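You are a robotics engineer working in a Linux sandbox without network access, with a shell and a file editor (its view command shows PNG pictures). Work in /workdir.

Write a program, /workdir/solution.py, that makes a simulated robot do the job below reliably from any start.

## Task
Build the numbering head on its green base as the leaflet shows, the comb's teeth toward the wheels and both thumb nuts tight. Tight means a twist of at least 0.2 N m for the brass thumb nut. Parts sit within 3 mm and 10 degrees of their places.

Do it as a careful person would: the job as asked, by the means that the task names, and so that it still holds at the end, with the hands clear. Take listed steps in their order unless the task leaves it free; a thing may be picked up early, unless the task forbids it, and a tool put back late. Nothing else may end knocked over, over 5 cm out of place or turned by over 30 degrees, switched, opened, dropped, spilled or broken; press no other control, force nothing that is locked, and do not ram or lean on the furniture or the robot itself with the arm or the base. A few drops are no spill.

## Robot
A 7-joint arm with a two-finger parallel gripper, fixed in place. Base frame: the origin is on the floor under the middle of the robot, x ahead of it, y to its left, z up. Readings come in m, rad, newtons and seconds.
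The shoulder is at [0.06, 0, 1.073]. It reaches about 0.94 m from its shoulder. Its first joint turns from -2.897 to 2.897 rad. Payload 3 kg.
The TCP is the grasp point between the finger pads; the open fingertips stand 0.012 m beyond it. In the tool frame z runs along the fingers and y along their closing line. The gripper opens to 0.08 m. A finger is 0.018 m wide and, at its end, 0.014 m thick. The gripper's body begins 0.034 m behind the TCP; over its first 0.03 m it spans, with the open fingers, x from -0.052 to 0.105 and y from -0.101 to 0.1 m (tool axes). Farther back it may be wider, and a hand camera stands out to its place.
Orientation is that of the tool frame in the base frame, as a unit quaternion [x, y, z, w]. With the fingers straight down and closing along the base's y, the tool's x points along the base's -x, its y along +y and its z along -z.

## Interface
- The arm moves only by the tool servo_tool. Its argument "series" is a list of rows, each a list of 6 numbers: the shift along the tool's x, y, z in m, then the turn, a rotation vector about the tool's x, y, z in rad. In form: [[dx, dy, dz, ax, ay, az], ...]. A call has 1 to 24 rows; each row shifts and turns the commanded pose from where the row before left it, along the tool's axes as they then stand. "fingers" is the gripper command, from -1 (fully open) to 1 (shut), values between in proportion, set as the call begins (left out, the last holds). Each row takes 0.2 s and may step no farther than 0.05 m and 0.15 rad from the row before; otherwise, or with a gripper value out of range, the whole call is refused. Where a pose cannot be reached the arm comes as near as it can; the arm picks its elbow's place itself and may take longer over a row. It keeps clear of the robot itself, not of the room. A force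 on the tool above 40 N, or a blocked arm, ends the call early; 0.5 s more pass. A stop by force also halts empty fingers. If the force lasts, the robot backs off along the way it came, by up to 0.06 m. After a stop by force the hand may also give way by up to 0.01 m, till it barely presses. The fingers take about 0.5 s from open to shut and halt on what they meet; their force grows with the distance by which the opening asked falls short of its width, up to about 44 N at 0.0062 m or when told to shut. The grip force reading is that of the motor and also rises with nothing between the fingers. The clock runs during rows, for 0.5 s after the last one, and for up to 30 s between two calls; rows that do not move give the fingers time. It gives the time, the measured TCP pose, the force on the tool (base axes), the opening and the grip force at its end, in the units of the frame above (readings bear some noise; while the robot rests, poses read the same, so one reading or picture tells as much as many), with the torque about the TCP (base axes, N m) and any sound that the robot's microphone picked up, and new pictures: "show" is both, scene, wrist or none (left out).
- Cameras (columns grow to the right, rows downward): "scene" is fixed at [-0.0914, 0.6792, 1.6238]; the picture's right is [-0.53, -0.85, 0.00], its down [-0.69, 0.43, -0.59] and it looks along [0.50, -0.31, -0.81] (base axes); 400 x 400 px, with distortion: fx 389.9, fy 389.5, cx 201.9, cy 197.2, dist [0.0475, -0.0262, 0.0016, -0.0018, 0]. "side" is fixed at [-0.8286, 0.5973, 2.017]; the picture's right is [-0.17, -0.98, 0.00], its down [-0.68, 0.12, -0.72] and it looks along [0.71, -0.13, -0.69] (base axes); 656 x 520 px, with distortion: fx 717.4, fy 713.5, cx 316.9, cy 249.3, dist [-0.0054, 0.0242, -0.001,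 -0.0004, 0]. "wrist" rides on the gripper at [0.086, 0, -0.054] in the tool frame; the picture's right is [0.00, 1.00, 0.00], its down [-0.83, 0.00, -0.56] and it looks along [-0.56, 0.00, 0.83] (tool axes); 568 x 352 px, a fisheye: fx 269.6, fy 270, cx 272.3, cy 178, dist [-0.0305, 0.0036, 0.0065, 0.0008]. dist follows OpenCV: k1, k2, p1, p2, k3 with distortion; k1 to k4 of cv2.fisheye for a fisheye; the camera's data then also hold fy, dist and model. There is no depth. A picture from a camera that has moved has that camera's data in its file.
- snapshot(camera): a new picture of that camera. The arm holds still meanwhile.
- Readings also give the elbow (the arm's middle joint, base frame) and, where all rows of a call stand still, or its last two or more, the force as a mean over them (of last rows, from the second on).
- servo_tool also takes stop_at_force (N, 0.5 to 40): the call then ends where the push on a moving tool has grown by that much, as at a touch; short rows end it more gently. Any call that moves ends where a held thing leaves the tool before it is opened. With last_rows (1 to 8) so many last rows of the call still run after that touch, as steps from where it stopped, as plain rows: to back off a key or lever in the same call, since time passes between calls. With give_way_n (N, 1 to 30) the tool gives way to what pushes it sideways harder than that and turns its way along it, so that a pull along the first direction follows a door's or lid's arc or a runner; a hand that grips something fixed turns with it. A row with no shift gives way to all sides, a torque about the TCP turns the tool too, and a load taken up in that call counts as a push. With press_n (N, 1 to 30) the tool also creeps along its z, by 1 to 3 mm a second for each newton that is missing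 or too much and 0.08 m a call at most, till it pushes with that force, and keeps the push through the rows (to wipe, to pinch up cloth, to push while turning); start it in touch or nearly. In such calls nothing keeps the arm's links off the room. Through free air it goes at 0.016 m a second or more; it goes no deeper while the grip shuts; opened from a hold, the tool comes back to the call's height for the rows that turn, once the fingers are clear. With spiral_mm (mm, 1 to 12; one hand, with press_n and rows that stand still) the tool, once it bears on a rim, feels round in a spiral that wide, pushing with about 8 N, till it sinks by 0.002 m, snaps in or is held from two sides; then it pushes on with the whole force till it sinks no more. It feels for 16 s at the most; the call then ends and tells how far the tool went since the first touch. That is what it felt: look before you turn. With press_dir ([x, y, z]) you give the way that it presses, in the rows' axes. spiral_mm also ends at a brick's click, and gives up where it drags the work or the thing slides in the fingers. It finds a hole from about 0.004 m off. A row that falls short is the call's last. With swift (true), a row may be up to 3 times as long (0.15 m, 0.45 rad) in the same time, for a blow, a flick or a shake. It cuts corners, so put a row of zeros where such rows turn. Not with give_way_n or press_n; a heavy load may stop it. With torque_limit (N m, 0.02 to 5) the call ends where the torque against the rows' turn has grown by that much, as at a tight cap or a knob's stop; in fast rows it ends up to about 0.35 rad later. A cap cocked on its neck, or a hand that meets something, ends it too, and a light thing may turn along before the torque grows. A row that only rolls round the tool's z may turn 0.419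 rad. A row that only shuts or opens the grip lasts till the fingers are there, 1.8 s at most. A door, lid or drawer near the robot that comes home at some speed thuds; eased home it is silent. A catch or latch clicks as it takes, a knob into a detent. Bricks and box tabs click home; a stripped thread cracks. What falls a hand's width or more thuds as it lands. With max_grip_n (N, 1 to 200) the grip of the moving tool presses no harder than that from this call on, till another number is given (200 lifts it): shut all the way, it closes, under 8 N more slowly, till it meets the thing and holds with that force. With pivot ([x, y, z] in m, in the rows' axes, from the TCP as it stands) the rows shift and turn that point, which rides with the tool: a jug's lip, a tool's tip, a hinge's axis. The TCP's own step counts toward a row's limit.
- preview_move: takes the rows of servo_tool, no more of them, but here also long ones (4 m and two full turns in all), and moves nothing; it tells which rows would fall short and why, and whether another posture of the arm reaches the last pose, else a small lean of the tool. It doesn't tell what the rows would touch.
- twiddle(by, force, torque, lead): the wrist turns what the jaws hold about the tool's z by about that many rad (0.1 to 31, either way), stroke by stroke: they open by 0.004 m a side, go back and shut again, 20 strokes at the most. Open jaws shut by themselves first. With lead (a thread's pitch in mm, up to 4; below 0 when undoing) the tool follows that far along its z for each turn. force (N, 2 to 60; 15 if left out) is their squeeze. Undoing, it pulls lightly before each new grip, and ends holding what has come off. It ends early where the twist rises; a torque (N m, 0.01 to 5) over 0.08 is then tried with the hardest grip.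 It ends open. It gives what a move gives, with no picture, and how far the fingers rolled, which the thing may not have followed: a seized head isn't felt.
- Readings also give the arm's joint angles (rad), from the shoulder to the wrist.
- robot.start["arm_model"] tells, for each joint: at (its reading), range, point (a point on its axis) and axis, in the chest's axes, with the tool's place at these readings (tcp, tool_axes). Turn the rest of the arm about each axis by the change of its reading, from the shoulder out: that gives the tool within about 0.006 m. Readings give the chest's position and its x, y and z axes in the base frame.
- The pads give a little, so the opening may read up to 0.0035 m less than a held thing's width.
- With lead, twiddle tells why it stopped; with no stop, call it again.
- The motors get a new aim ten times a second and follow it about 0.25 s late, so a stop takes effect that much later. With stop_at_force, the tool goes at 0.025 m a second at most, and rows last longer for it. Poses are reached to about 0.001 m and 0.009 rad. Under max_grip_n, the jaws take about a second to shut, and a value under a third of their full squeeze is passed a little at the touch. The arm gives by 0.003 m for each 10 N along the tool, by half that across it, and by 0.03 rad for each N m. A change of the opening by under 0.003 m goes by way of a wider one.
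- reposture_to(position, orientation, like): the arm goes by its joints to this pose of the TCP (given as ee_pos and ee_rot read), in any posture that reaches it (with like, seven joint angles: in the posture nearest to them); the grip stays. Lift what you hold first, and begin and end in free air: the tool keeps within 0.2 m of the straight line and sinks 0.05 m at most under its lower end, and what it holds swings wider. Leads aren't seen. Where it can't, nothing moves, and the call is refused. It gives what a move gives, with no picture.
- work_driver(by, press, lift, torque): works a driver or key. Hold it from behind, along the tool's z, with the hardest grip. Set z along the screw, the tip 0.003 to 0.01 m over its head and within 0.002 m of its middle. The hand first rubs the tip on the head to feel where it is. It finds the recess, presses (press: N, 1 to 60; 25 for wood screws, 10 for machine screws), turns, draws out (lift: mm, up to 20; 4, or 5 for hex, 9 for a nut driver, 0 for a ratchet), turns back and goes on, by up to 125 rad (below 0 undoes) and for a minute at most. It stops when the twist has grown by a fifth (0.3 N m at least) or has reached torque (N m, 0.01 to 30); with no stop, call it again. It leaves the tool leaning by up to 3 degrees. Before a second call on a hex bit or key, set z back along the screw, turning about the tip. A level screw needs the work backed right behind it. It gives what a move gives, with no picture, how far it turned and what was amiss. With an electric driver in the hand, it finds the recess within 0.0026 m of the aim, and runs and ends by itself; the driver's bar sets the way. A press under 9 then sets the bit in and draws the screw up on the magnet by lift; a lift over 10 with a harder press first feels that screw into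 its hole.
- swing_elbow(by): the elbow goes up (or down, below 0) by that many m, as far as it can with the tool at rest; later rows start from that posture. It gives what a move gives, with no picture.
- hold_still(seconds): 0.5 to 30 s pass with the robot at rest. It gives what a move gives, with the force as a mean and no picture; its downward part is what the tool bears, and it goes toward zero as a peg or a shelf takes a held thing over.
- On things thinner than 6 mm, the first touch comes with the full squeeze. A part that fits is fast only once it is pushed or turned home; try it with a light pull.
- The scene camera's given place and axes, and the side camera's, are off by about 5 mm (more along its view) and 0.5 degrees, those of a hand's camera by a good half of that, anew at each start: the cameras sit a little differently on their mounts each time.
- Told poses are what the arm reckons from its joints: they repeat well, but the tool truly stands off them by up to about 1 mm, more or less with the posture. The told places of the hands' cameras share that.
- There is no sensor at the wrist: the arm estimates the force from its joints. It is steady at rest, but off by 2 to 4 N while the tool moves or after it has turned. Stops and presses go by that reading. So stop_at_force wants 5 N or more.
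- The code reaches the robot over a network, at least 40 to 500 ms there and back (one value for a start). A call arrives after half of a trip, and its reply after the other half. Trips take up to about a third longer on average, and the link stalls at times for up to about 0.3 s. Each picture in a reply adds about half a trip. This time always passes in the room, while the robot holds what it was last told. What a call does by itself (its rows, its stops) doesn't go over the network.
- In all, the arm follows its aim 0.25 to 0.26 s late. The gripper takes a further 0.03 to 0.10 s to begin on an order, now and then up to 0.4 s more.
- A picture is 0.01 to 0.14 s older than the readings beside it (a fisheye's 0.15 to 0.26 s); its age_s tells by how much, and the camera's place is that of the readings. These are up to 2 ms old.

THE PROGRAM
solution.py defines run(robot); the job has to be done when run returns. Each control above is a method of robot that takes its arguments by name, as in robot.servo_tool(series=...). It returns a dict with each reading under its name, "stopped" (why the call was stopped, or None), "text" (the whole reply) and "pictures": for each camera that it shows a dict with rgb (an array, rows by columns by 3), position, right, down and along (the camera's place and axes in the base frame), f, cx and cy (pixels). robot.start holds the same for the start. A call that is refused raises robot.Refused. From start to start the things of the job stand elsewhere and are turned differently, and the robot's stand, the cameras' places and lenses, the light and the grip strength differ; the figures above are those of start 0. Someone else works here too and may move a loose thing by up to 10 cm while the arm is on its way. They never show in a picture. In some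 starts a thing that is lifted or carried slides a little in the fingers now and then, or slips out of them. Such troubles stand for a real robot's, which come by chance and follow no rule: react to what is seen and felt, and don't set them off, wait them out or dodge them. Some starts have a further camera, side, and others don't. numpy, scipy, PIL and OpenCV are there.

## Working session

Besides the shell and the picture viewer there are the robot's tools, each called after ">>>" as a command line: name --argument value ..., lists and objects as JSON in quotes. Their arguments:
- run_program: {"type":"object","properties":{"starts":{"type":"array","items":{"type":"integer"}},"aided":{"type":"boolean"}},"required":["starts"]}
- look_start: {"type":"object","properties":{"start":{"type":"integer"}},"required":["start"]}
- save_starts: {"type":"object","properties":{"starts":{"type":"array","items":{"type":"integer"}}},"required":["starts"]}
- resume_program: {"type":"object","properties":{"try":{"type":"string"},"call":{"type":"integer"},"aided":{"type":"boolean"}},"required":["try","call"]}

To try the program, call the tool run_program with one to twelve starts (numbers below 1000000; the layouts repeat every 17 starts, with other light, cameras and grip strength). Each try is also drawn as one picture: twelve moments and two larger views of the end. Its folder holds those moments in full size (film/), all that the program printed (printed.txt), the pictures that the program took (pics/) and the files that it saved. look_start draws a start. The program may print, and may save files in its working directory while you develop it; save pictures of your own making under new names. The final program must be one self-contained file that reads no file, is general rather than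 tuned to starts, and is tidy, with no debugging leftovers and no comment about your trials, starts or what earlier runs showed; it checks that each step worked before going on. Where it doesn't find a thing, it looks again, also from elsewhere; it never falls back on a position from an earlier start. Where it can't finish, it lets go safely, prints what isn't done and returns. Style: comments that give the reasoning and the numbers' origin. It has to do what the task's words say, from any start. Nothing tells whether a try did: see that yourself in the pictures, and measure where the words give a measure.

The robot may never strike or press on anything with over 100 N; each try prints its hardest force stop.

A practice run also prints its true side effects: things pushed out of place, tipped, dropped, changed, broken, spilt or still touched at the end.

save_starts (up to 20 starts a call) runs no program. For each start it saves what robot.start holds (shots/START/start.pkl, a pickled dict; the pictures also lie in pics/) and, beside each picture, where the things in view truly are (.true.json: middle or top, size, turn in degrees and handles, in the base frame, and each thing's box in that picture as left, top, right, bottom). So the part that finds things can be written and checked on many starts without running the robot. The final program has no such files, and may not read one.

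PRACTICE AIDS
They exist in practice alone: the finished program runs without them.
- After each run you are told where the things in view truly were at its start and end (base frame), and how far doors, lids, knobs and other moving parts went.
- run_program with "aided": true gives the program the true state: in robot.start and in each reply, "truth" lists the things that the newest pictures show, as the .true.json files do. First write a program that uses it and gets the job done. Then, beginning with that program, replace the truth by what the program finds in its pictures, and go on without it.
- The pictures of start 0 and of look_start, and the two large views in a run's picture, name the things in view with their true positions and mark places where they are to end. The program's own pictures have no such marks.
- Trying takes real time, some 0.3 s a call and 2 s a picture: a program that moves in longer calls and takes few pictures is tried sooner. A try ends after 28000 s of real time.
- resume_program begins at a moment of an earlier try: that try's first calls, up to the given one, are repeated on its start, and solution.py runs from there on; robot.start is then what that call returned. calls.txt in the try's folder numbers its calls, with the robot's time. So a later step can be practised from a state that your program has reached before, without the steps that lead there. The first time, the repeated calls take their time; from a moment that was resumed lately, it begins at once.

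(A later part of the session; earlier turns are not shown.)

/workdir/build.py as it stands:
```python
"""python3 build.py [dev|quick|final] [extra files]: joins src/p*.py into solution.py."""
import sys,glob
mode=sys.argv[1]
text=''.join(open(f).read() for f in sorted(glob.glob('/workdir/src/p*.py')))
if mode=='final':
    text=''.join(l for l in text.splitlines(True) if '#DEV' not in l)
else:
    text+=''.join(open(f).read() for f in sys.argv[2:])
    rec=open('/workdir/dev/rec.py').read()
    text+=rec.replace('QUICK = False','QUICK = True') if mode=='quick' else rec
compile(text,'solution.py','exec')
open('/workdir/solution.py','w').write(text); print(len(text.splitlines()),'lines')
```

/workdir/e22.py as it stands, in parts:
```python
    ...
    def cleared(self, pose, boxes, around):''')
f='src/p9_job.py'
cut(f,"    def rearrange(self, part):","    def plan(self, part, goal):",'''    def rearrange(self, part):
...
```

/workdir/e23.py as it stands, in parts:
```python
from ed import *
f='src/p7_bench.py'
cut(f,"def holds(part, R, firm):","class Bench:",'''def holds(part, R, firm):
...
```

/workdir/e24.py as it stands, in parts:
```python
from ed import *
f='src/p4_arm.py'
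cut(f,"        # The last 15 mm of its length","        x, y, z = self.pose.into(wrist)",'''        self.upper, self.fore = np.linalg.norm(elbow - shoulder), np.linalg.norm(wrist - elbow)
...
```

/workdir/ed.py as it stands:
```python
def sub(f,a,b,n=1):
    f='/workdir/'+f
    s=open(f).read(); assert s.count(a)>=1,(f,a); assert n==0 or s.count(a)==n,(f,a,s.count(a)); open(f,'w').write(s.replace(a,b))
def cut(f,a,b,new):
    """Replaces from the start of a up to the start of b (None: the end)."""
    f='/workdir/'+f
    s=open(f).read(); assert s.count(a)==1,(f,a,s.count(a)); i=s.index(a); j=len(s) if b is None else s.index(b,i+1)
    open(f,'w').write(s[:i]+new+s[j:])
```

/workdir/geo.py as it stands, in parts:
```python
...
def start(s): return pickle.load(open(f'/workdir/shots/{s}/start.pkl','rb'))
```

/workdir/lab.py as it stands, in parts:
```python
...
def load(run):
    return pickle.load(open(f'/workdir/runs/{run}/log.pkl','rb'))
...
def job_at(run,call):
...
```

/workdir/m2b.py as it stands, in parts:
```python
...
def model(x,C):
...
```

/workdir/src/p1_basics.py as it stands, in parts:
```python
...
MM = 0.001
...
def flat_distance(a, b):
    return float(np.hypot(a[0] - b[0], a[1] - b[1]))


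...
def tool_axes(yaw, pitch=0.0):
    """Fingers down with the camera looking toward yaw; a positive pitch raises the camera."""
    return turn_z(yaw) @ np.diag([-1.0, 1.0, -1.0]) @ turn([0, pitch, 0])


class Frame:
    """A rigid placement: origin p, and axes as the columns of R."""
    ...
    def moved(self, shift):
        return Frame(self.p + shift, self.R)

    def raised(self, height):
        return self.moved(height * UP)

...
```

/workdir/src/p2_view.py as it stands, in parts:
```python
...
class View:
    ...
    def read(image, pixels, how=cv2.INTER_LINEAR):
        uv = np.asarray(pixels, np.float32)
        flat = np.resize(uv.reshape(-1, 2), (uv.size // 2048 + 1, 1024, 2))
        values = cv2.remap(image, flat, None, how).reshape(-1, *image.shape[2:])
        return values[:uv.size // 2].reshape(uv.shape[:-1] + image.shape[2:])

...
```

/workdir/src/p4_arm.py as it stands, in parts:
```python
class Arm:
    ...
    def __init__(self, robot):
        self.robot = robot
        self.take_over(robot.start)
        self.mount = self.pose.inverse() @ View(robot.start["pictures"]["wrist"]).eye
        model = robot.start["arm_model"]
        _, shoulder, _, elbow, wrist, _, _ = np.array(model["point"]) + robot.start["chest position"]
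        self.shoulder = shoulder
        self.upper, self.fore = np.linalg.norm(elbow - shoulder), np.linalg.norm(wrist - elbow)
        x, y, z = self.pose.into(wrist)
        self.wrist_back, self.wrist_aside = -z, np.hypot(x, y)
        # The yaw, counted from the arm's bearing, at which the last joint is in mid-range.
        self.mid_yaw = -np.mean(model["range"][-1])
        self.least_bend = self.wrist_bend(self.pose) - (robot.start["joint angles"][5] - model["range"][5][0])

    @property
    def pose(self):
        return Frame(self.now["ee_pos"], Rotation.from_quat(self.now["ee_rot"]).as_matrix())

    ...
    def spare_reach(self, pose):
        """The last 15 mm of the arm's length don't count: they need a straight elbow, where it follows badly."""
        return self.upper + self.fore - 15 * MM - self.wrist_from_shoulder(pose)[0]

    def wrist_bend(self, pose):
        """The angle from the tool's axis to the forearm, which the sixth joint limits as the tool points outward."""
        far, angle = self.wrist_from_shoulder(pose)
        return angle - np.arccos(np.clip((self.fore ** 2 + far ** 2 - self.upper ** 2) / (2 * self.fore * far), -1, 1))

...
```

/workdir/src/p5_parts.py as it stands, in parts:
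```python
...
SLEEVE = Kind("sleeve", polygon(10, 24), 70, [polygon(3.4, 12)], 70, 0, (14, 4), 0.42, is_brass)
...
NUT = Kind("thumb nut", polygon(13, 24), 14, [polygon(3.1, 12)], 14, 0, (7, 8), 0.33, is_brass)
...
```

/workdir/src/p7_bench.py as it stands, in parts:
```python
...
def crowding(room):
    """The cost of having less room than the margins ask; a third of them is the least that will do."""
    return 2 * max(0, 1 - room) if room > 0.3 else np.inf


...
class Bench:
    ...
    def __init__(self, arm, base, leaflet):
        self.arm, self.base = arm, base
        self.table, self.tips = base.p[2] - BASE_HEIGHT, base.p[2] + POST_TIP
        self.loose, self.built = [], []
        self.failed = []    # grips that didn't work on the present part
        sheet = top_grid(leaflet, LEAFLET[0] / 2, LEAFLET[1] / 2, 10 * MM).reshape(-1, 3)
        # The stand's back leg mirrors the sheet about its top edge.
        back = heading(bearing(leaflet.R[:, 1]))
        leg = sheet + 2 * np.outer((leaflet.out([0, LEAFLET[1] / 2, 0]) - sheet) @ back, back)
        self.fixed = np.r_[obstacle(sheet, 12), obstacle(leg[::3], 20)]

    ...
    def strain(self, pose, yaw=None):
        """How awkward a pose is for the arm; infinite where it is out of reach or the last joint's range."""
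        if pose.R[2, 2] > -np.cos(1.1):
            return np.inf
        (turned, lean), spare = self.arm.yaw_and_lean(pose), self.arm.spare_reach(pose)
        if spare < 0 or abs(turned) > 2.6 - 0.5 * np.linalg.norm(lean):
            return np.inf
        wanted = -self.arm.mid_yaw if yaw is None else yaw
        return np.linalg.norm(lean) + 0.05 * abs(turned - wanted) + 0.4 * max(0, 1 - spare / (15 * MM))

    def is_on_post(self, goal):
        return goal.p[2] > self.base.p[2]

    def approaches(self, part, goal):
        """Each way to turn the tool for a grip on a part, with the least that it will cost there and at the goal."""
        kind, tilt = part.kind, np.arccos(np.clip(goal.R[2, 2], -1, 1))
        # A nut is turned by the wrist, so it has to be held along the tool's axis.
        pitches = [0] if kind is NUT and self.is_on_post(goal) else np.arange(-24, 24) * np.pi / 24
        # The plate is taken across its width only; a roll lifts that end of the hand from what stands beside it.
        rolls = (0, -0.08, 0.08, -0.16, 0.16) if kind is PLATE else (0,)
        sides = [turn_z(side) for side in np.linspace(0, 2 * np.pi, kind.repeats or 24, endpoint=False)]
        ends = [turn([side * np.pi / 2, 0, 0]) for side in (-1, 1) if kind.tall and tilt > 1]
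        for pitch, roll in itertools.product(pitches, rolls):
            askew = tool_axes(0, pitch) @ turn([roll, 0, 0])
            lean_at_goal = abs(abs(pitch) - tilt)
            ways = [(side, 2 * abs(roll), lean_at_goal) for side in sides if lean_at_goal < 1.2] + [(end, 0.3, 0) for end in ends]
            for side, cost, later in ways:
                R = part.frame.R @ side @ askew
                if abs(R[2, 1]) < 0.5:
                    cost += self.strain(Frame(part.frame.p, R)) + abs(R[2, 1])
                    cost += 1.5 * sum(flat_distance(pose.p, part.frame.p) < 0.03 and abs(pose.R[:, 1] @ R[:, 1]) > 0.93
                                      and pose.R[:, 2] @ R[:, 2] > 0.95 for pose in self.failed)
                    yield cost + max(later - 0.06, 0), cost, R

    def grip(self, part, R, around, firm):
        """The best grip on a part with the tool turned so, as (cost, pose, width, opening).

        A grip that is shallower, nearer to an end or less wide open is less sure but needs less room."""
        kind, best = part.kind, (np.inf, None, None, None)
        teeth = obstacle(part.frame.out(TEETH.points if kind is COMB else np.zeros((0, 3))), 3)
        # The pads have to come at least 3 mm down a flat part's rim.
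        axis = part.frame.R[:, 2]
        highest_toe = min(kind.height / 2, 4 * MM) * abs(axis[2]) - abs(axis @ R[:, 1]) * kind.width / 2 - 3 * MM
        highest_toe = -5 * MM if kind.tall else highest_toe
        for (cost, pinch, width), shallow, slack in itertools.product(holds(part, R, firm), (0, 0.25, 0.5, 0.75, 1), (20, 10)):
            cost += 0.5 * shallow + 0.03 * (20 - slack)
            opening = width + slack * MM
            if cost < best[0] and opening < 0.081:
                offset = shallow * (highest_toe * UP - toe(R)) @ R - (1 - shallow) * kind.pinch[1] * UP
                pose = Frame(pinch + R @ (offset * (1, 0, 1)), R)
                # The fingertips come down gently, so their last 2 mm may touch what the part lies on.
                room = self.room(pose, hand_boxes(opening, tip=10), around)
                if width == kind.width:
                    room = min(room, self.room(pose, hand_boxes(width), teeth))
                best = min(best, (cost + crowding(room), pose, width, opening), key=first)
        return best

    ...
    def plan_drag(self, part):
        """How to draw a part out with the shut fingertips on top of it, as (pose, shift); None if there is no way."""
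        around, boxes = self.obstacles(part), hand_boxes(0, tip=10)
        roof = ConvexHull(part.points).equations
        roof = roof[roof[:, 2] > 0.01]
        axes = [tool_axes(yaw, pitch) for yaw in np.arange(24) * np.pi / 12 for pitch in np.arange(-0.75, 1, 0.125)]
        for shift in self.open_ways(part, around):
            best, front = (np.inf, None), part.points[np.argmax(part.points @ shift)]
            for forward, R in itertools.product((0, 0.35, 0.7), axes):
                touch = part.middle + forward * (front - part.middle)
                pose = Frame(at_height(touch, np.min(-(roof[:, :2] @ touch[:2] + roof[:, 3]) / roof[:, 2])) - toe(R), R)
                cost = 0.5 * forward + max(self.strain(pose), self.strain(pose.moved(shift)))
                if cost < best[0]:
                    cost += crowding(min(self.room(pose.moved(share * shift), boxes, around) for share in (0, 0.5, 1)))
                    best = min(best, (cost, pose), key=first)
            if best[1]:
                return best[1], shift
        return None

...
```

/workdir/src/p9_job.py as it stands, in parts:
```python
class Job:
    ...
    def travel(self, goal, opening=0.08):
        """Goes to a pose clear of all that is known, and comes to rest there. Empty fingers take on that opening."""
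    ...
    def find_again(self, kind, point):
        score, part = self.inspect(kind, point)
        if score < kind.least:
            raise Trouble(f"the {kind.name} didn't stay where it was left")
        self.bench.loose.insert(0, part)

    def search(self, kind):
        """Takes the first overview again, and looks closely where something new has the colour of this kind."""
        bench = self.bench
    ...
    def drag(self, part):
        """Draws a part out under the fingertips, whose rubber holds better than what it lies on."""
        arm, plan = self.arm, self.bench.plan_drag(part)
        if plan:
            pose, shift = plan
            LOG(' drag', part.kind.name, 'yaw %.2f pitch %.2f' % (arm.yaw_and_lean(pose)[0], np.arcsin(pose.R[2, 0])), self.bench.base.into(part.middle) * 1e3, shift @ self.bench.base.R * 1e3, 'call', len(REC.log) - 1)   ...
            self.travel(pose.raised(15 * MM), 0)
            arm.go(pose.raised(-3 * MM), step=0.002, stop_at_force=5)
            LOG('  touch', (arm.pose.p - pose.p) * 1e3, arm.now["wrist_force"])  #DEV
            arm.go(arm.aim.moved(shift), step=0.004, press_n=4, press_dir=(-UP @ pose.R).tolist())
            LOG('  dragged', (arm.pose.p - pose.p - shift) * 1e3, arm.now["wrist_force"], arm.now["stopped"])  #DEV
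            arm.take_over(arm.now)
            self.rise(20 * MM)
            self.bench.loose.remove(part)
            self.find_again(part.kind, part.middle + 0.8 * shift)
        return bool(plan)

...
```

```bash
cd /workdir; cat > e25.py <<'E'
from ed import *
f='src/p4_arm.py'
sub(f,'''        self.least_bend = self.wrist_bend(self.pose) - (robot.start["joint angles"][5] - model["range"][5][0])
''','''        self.least_bend = self.wrist_bend(self.pose) - (robot.start["joint angles"][5] - model["range"][5][0]) + 0.04
''')
f='src/p7_bench.py'
sub(f,'''infinite where it is out of reach or the last joint's range."""''','''infinite where it is out of reach or the wrist's range."""''')
sub(f,"        if pose.R[2, 2] > -np.cos(1.1):","        if pose.R[2, 2] > -np.cos(1.1) or self.arm.wrist_bend(pose) < self.arm.least_bend:")
sub(f,'''    def is_on_post(self, goal):''','''    def mistrust(self, pose):
        """The cost of a pose for being like those that have failed; after two of them, it isn't tried again."""
        like = sum(flat_distance(old.p, pose.p) < 0.04 and abs(old.R[:, 1] @ pose.R[:, 1]) > 0.93
                   and old.R[:, 2] @ pose.R[:, 2] > 0.95 for old in self.failed)
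        return (0, 1.5, np.inf)[min(like, 2)]

    def is_on_post(self, goal):''')
cut(f,"                    cost += self.strain(Frame(part.frame.p, R))","                    yield cost + max(later",'''                    cost += self.strain(Frame(part.middle, R)) + self.mistrust(Frame(part.middle, R)) + abs(R[2, 1])
''')
sub(f,'''                best = min(best, (cost + crowding(room), pose, width, opening), key=first)
''','''                if self.strain(pose) < np.inf:
                    best = min(best, (cost + crowding(room), pose, width, opening), key=first)
''')
sub(f,"cost = 0.5 * forward + max(self.strain(pose), self.strain(pose.moved(shift)))","cost = 0.5 * forward + max(self.strain(pose), self.strain(pose.moved(shift))) + self.mistrust(pose)")
sub(f,"self.failed = []    # grips that didn't work on the present part","self.failed = []    # the tool's poses that didn't work in the present step")
f='src/p9_job.py'
sub(f,'''            self.travel(pose.raised(15 * MM), 0)
''','''            # A drag that works takes the part away from here, so in any case this one needn't be tried often.
            self.bench.failed.append(pose)
            self.travel(pose.raised(15 * MM), 0)
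''')
E
python3 e25.py; sed -n '/def grip/,/return best/p' src/p7_bench.py | tail -14; OMP_NUM_THREADS=1 timeout 570 python3 r6.py "i in (0,4,8,11,13,14,18,19,22,33,35,36,48,'c45','c85','c124','c385','c160','c181','c215')" | cut -c1-140; python3 d7.py | cut -c1-130
```

```text
        highest_toe = -5 * MM if kind.tall else highest_toe
        for (cost, pinch, width), shallow, slack in itertools.product(holds(part, R, firm), (0, 0.25, 0.5, 0.75, 1), (20, 10)):
            cost += 0.5 * shallow + 0.03 * (20 - slack)
            opening = width + slack * MM
            if cost < best[0] and opening < 0.081:
                offset = shallow * (highest_toe * UP - toe(R)) @ R - (1 - shallow) * kind.pinch[1] * UP
                pose = Frame(pinch + R @ (offset * (1, 0, 1)), R)
                # The fingertips come down gently, so their last 2 mm may touch what the part lies on.
                room = self.room(pose, hand_boxes(opening, tip=10), around)
                if width == kind.width:
                    room = min(room, self.room(pose, hand_boxes(width), teeth))
                if self.strain(pose) < np.inf:
                    best = min(best, (cost + crowding(room), pose, width, opening), key=first)
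        return best
0 107 sleeve [ 33 -75 -19] tilt 90: drag yaw 0.4 pitch 0.88 at [ 58. -81. -12.] shift [39. 23.  0.] 17s
4 111 comb [-32 -76  -5] tilt 66: side yaw 2.0 pitch -0.42 roll 0.02 room 0.5 slack 20 pinch [1 5] | yaw -0.8 lean 0.00 drop 0 w20 2s
8 111 ratchet [-221  139  -15] tilt 179: asis yaw -0.6 pitch 0.02 roll -0.00 room 0.6 slack 10 pinch [ 0 11] | yaw -0.9 lean 0.02 drop 2 w29
11 115 sleeve [ 44 222 -19] tilt 90: direct yaw 0.7 pitch 0.52 roll -0.04 room 0.9 slack 20 pinch [-4  7] | yaw 0.2 lean 1.05 drop 0 w20 1s
13 115 p plate [-53 -38  -2] tilt 1: upright yaw 0.4 pitch -0.52 roll 0.01 room 0.6 slack 20 pinch [-32  32] | yaw -0.3 lean 0.46 drop 0 w32
14 115 umb nut [-60  25   4] tilt 7: upright yaw -0.0 pitch -0.73 roll -0.09 room 0.5 slack 20 pinch [ 9 13] | yaw -0.2 lean 0.59 drop 0 w26
18 115 l wheel [22 25  6] tilt 25: blocker yaw -1.2 pitch -0.77 roll -0.17 room 0.0 slack 20 pinch [ 8 12] | yaw -0.9 lean 0.05 drop 0 w38 2
19 115 umb nut [-376   85  -21] tilt 179: side yaw 1.0 pitch -0.51 roll 0.02 room 1.3 slack 20 pinch [ 4 10] | yaw 0.5 lean 0.99 drop 8 w26 
22 116 comb [ 69 -70  -5] tilt 68: drag yaw 2.2 pitch 0.00 at [ 69. -70.  14.] shift [ 12. -43.   0.] 3s
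33 119 sleeve [ 75  95 -19] tilt 90: direct yaw 0.2 pitch 0.52 roll 0.02 room 1.2 slack 20 pinch [ 4 11] | yaw 0.1 lean 1.05 drop 0 w20 1s
35 119 p plate [ -1 -46  -3] tilt 0: upright yaw 0.5 pitch 0.92 roll 0.10 room 0.2 slack 10 pinch [20 46] | yaw 0.7 lean 0.87 drop 4 w32 6s
36 123 sleeve [129 111 -19] tilt 89: direct yaw 0.7 pitch 0.77 roll -0.04 room 1.2 slack 20 pinch [-5  8] | yaw -0.0 lean 0.79 drop 0 w20 1s
48 129 ratchet [-16  40  -3] tilt 1: drag yaw -0.9 pitch -0.38 at [-16.  45.  -1.] shift [-7. 25.  0.] 3s
c45 136 ratchet [-35  22   1] tilt 19: blocker yaw -0.2 pitch -0.75 at [-37.  27.   1.] shift [-7. 25.  0.] 16s
c85 136 l wheel [19 23  4] tilt 19: blocker yaw -1.4 pitch -0.75 at [28. 33.  4.] shift [21. 21.  0.] 22s
c124 136 ratchet [-72  29  -4] tilt 2: direct yaw 0.2 pitch -0.41 roll -0.02 room 0.0 slack 20 pinch [ 8 11] | yaw -0.1 lean 0.39 drop 30 w2
c181 136 sleeve [-77 125 -19] tilt 90: side yaw -1.2 pitch -0.00 roll -0.00 room 1.2 slack 20 pinch [0 5] | yaw -0.9 lean 0.00 drop 0 w20 5s
c215 142 sleeve [-43 155 -19] tilt 90: direct yaw -0.8 pitch 0.52 roll 0.00 room 1.3 slack 20 pinch [-4  7] | yaw -0.0 lean 1.05 drop 0 w20 
c385 142 umb nut [-46  35   2] tilt 2: upright yaw -0.3 pitch -0.68 roll -0.01 room 0.6 slack 20 pinch [ 4 10] | yaw -1.4 lean 0.59 drop 4 w
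c45 146 ratchet [-75 173  -6] tilt 1: direct yaw -0.6 pitch -0.02 roll -0.01 room 3.3 slack 20 pinch [0 6] | yaw -0.3 lean 0.00 drop 24 w29 
c160 146 sleeve [  -4 -111  -19] tilt 90: side yaw 2.3 pitch 0.13 roll 0.01 room 0.4 slack 10 pinch [7 5] | yaw -0.7 lean 0.00 drop 2 w70 7s
c45 151 ratchet [-152    3  -27] tilt 178: asis yaw 0.6 pitch 0.04 roll -0.01 room 0.4 slack 20 pinch [-1 11] | yaw -0.8 lean 0.04 drop 2 w2
015_start102
   13 comb yaw 1.4 pitch 0.52 roll 0.00 room 1.7 slack 20 pinch [-4 12] | yaw -0.9 lean 0.52 drop 18 0.3s
   14 p plate yaw 0.9 pitch 0.00 roll -0.16 room 1.0 slack 20 pinch [0 6] | yaw 0.8 lean 0.16 drop 8 0.4s
   T 6.5
017_start118
   14 p plate yaw -1.9 pitch 0.00 roll 0.16 room 1.0 slack 20 pinch [0 6] | yaw 0.8 lean 0.16 drop 8 0.3s
   T 5.2
015_start103
   8 l wheel yaw -1.0 pitch -0.26 roll 0.00 room 1.4 slack 20 pinch [0 6] | yaw -0.3 lean 0.26 drop 14 0.2s
   10 l wheel yaw -1.2 pitch -0.39 roll 0.00 room 1.5 slack 20 pinch [0 6] | yaw -0.3 lean 0.39 drop 6 0.2s
   T 5.3
015_start104
   16 umb nut NONE 0.0s
   T 4.9
015_start106
   10 l wheel yaw -0.7 pitch -0.26 roll 0.00 room 2.0 slack 20 pinch [0 6] | yaw -0.1 lean 0.26 drop 4 0.0s
   15 umb nut NONE 0.0s
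   16 umb nut NONE 0.0s
   T 4.8
017_start107
   13 comb yaw -1.0 pitch 0.13 roll 0.00 room 1.6 slack 20 pinch [0 4] | yaw 0.4 lean 0.13 drop 0 0.2s
   T 4.9
017_start111
   T 5.0
017_start115
   16 umb nut yaw -0.8 pitch 0.00 roll 0.00 room 0.9 slack 20 pinch [0 8] | yaw -1.0 lean 0.00 drop 0 0.0s
   T 4.8
017_start116
   12 sleeve yaw -0.9 pitch -0.13 roll 0.00 room 3.3 slack 20 pinch [0 4] | yaw -0.0 lean 0.13 drop 0 0.0s
   T 4.6
017_start129
   13 comb yaw 0.4 pitch 0.26 roll 0.00 room 0.8 slack 20 pinch [-2 13] | yaw 2.1 lean 0.26 drop 16 0.6s
   T 5.6
010_start15
   10 l wheel yaw -0.9 pitch -0.13 roll 0.00 room 1.1 slack 20 pinch [0 6] | yaw -0.2 lean 0.13 drop 4 0.1s
   12 sleeve NONE 0.0s
   16 umb nut NONE 0.0s
   T 5.5
010_start3
   8 l wheel yaw -0.9 pitch -0.13 roll 0.00 room 2.1 slack 20 pinch [0 6] | yaw -0.2 lean 0.13 drop 10 0.3s
   10 l wheel yaw -0.8 pitch -0.39 roll 0.00 room 1.1 slack 20 pinch [0 6] | yaw -0.2 lean 0.39 drop 6 0.1s
   11 s wheel yaw -0.8 pitch -0.13 roll 0.00 room 3.3 slack 20 pinch [0 6] | yaw -0.2 lean 0.13 drop 6 0.1s
   16 umb nut NONE 0.0s
   T 5.9
```

```bash
cd /workdir; python3 - <<'E'
from ed import *
sub('src/p7_bench.py',"self.strain(Frame(part.middle, R)) + self","self.strain(Frame(part.frame.p, R)) + self")
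E
python3 d7.py 015_start104 015_start106 010_start15 010_start3 | grep -v "pitch -\?0.00 roll -\?0.00" | cut -c1-130; cat > r8.py <<'E'
exec(open('/workdir/lab.py').read())
for run in ('015_start104','015_start106','010_start15','010_start3'):
    log,notes=load(run); job,log,notes=job_at(run,[n[0] for n in notes if n[1]=='state'][0])
    print(run,[(p.kind.name,round(flat_distance(p.middle,job.arm.shoulder),3),round(1e3*job.arm.spare_reach(Frame(p.frame.p,tool_axes(0))))) for p in job.bench.loose if p.kind in(NUT,SLEEVE)])
E
python3 r8.py
```

```text
015_start104
   16 umb nut NONE 0.0s
   T 5.1
015_start106
   10 l wheel yaw -0.7 pitch -0.26 roll 0.00 room 2.0 slack 20 pinch [0 6] | yaw -0.1 lean 0.26 drop 4 0.0s
   15 umb nut NONE 0.0s
   16 umb nut NONE 0.0s
   T 4.7
010_start15
   10 l wheel yaw -0.9 pitch -0.13 roll 0.00 room 1.1 slack 20 pinch [0 6] | yaw -0.2 lean 0.13 drop 4 0.1s
   12 sleeve yaw -0.7 pitch -0.79 roll 0.00 room 3.3 slack 20 pinch [0 4] | yaw 0.2 lean 0.79 drop 0 0.0s
   16 umb nut NONE 0.0s
   T 5.1
010_start3
   8 l wheel yaw -0.9 pitch -0.13 roll 0.00 room 2.1 slack 20 pinch [0 6] | yaw -0.2 lean 0.13 drop 10 0.3s
   10 l wheel yaw -0.8 pitch -0.39 roll 0.00 room 1.1 slack 20 pinch [0 6] | yaw -0.2 lean 0.39 drop 6 0.1s
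   11 s wheel yaw -0.8 pitch -0.13 roll 0.00 room 3.3 slack 20 pinch [0 6] | yaw -0.2 lean 0.13 drop 6 0.1s
   16 umb nut NONE 0.0s
   T 5.5
015_start104 [('sleeve', 0.73, 60), ('thumb nut', 0.643, 138), ('thumb nut', 0.82, -37)]
015_start106 [('sleeve', 0.62, 170), ('thumb nut', 0.797, -13), ('thumb nut', 0.851, -67)]
010_start15 [('sleeve', 0.884, -94), ('thumb nut', 0.74, 43), ('thumb nut', 0.81, -27)]
010_start3 [('sleeve', 0.715, 75), ('thumb nut', 0.494, 283), ('thumb nut', 0.855, -71)]
```

```bash
cd /workdir; python3 - <<'E'
from ed import *
f='src/p9_job.py'
sub(f,'''            # A drag that works takes the part away from here, so in any case this one needn't be tried often.
''','')
sub(f,'''            self.find_again(part.kind, part.middle + 0.8 * shift)
''','''            if flat_distance(self.find_again(part.kind, part.middle + 0.7 * shift).middle, part.middle) > 8 * MM:
                self.bench.failed.pop()
''')
sub(f,'''        self.bench.loose.insert(0, part)

    def search''','''        self.bench.loose.insert(0, part)
        return part

    def search''')
E
python3 build.py quick dev/resume.py dev/t10.py
```

```text
1862 lines
```

>>> resume_program --try "018_start136" --call 38 --aided true

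```text
start 136: the program ran to its end; ended at 1957 s after 817 calls; force stops 0; side effects: none; picture: runs/021_start136/film.png
truly, at the start (base frame, m): black ratchet middle [0.469, 0.184, 0.763], turned -34.0 degrees; steel number wheel middle [0.115, 0.501, 0.765], turned -22.0 degrees; black ratchet middle [0.522, 0.148, 0.763], turned -21.0 degrees; steel number wheel middle [0.18, 0.475, 0.765], turned 50.0 degrees; black ratchet middle [0.575, 0.111, 0.763], turned -8.0 degrees; steel number wheel middle [0.245, 0.449, 0.765], turned 122.0 degrees; black ratchet middle [0.505, 0.236, 0.763], turned 5.0 degrees; steel number wheel middle [0.141, 0.566, 0.765], turned -166.0 degrees; black ratchet middle [0.558, 0.2, 0.763], turned 18.0 degrees; steel number wheel middle [0.271, 0.514, 0.765], turned -94.0 degrees; brass letter wheel middle [0.206, 0.54, 0.765], turned -22.0 degrees; blue pawl comb middle [0.425, 0.75, 0.775], turned 95.0 degrees; brass sleeve middle [0.361, 0.338, 0.775], turned 53.0 degrees; red top plate middle [0.619, 0.317, 0.759], turned -53.0 degrees; brass thumb nut middle [0.478, 0.072, 0.747], turned -31.0 degrees; brass thumb nut middle [0.698, 0.245, 0.747], turned -7.0 degrees
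truly, at the end (base frame, m): black ratchet middle [0.346, 0.255, 0.753], turned 129.0 degrees; steel number wheel middle [0.115, 0.501, 0.765], turned -22.0 degrees; black ratchet middle [0.522, 0.148, 0.763], turned -21.0 degrees; steel number wheel middle [0.18, 0.475, 0.765], turned 50.0 degrees; black ratchet middle [0.575, 0.111, 0.763], turned -8.0 degrees; steel number wheel middle [0.245, 0.449, 0.765], turned 122.0 degrees; black ratchet middle [0.505, 0.236, 0.763], turned 5.0 degrees; steel number wheel middle [0.141, 0.566, 0.765], turned -166.0 degrees; black ratchet middle [0.558, 0.2, 0.763], turned 18.0 degrees; steel number wheel middle [0.271, 0.514, 0.765], turned -94.0 degrees; brass letter wheel middle [0.206, 0.54, 0.765], turned -22.0 degrees; blue pawl comb middle [0.425, 0.75, 0.775], turned 95.0 degrees; brass sleeve middle [0.368, 0.576, 0.775], turned 68.0 degrees; red top plate middle [0.619, 0.317, 0.759], turned -53.0 degrees; brass thumb nut middle [0.478, 0.072, 0.747], turned -31.0 degrees; brass thumb nut middle [0.698, 0.245, 0.747], turned -7.0 degrees
resumed (np.float64(0.14142135623731356), '018_start136', 38)
black ratchet: no grip on it is within reach and clear of other things
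black ratchet: no grip on it is within reach and clear of other things
black ratchet: no grip on it is within reach and clear of other things
black ratchet: no grip on it is within reach and clear of other things
black ratchet: no grip on it is within reach and clear of other things
black ratchet: no grip on it is within reach and clear of other things
black ratchet: no grip on it is within reach and clear of other things
black ratchet: it slipped out of the fingers
FAILED the black ratchet can't be fitted
```

```bash
cd /workdir; cut -c1-230 runs/021_start136/dev.txt | grep -v "base sup" | head -50
```

```text
  spots [0.73 0.19 0.11 0.11 0.1  0.09]
  inspect black ratchet [-36.  20.  -3.] sup 0.48 True tilt 18 err [-0.9  0.1 -0.5] tilt 19 call 12
 hover sleeve sup 0.76 [-0.1   0.32  0.38] err [-0.8  0.5  0.2] tilt 0
 pick sleeve yaw -0.85 pitch 0.00 roll 0.00 spare 334 open 0.04 pinch [0. 0. 4.] call 15
 hand sup 0.91 [ 0.61  0.12 -0.52] [-0.03  0.25 -0.  ] err [-0.5 -0.2  0.2] tilt 0 op 0.0196
 set down sleeve tilt 0 low 1.9 pitch -0.00 None
   NEW brass sleeve [368. 576. 775.] yaw 68.0 tilt 0 call 26
  inspect sleeve [176.77 -78.72   6.95] sup 0.84 True tilt 0 err [-0.8 -0.3  0.4] tilt 0 call 30
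 drag black ratchet yaw -0.22 pitch -0.75 [-35.56  21.54   0.64] [ 6.6  24.63  0.  ] call 30
   short stopped in row 9: the force on the tool changed by as much as was asked; the commanded pose now lies on the row's line, as far along as the tool got [-4.26 -0.66 -4.55  1.6  -1.01 -4.86] [-0.4, -1.5, 0.3] [-0.333, 0.922, 
  touch [ 0.64 -0.15  3.23] [-0.4, -1.5, 0.3]
   short None [ 5.18  0.27  4.47 -4.19  0.82  4.66] [1.4, -0.1, -1.2] [-0.354, 0.935, 0.862, 2.609, -0.049, -0.531, -1.129]
  dragged [ 0.23 -0.8  -3.57] [1.4, -0.1, -1.2] None
   NEW black ratchet [440. 350. 769.] yaw -45.0 tilt 13 call 37
  inspect black ratchet [-30.94  38.78   0.64] sup 0.46 True tilt 15 err [-0.5  0.2 -0.6] tilt 13 call 41
 drag black ratchet yaw -0.75 pitch -0.50 [-33.55  28.97  -0.41] [ 6.6  24.63  0.  ] call 41
   short stopped in row 10: the force on the tool changed by as much as was asked; the commanded pose now lies on the row's line, as far along as the tool got [-2.65 -0.18 -3.1  -1.49 -1.12 -4.76] [-1.1, -0.5, 1.7] [0.86, 0.545, -
  touch [0.72 0.47 0.99] [-1.1, -0.5, 1.7]
  dragged [ 0.1   0.12 -3.41] [0.5, 1.0, 0.5] None
   NEW black ratchet [427. 343. 766.] yaw -44.0 tilt 0 call 48
  inspect black ratchet [-28.92  46.21  -0.41] sup 0.54 True tilt 3 err [-0.3  0.  -0.2] tilt 0 call 52
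 drag black ratchet yaw -0.75 pitch -0.50 [-29.64  43.04  -2.98] [ 6.6  24.63  0.  ] call 52
   short stopped in row 9: the force on the tool changed by as much as was asked; the commanded pose now lies on the row's line, as far along as the tool got [-1.53  0.15 -2.91  1.17 -1.15  5.68] [0.3, 0.7, 0.8] [0.927, 0.55, -0.2
  touch [-0.14  0.07  0.29] [0.3, 0.7, 0.8]
   short None [ 3.14 -0.32  5.35 -1.79 -0.74  0.46] [0.2, -0.2, 0.6] [0.97, 0.555, -0.26, 2.628, -0.264, -0.548, 0.265]
  dragged [-0.06 -0.28 -5.91] [0.2, -0.2, 0.6] None
   NEW black ratchet [414. 336. 753.] yaw -42.0 tilt 65 call 59
  inspect black ratchet [-25.02  60.28  -2.98] sup 0.48 True tilt 66 err [-0.9  0.1  0. ] tilt 65 call 63
 drag black ratchet yaw -0.76 pitch -0.25 [-24.94  57.59 -15.78] [ 0.01 25.5   0.  ] call 63
   short stopped in row 3: the force on the tool changed by as much as was asked; the commanded pose now lies on the row's line, as far along as the tool got [ -5.57  -0.46 -19.54  -1.03   0.09  -2.81] [-0.4, 1.0, -0.4] [0.668, 0.
  touch [ 0.73  0.07 17.31] [-0.4, 1.0, -0.4]
  dragged [ 0.16  0.   16.11] [0.2, 1.2, -0.7] None
   NEW black ratchet [399. 320. 742.] yaw -44.0 tilt 180 call 70
  inspect black ratchet [-24.94  75.44 -15.78] sup 0.59 True tilt 177 err [-0.6  0.3 -0.2] tilt 180 call 74
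 drag black ratchet yaw -0.76 pitch 0.00 [-25.67  79.22 -26.97] [ 0.01 25.5   0.  ] call 74
   short stopped in row 9: the force on the tool changed by as much as was asked; the commanded pose now lies on the row's line, as far along as the tool got [-0.42  0.5  -2.95  1.08  2.61  3.97] [0.3, -1.0, 1.5] [0.473, 0.476, 0.
  touch [-0.06  0.64 -0.05] [0.3, -1.0, 1.5]
  dragged [ 0.17  0.48 -0.05] [0.0, 1.0, 2.9] None
   NEW black ratchet [387. 308. 742.] yaw -45.0 tilt 180 call 81
  inspect black ratchet [-25.66  97.07 -26.97] sup 0.59 True tilt 179 err [-1.1 -0.1 -0.4] tilt 180 call 85
TROUBLE black ratchet no grip on it is within reach and clear of other things call 85 None
 hover black ratchet sup 0.60 [ 0.97 -0.15  0.22] err [-0.2 -0.3 -0.2] tilt 180
 pick black ratchet yaw -1.63 pitch -0.53 roll -0.00 spare 363 open 0.05 pinch [ 6.88 -0.   10.1 ] call 90
 hand sup 0.36 [-6.3   0.04  3.09] [-0.13  0.56 -0.2 ] err [-0.3 -0.3  1.7] tilt 93 op 0.0256
 hand sup 0.39 [ 0.12  0.04 -0.15] [-0.11  0.09 -0.15] err [0.  0.4 1.6] tilt 94 op 0.0256
   short stopped in row 2: the force on the tool changed by as much as was asked; the commanded pose now lies on the row's line, as far along as the tool got [ 3.33  0.07 -2.5   4.26  3.47 -1.65] [0.0, -0.8, 0.5] [2.416, 0.887, -1
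 set down black ratchet tilt 93 low 3.2 pitch 0.98 stopped in row 2: the force on the tool changed by as much as was asked; the commanded pose now lies on the row's line, as far along as the tool got
   NEW black ratchet [295. 312. 753.] yaw 88.0 tilt 90 call 105
  inspect black ratchet [ 35.5  162.77 -11.27] sup 0.47 True tilt 90 err [ 0.4 -0.6  0.5] tilt 90 call 109
 hover black ratchet sup 0.61 [-0.14  0.36  0.33] err [ 0.3 -0.2  0.9] tilt 90
```

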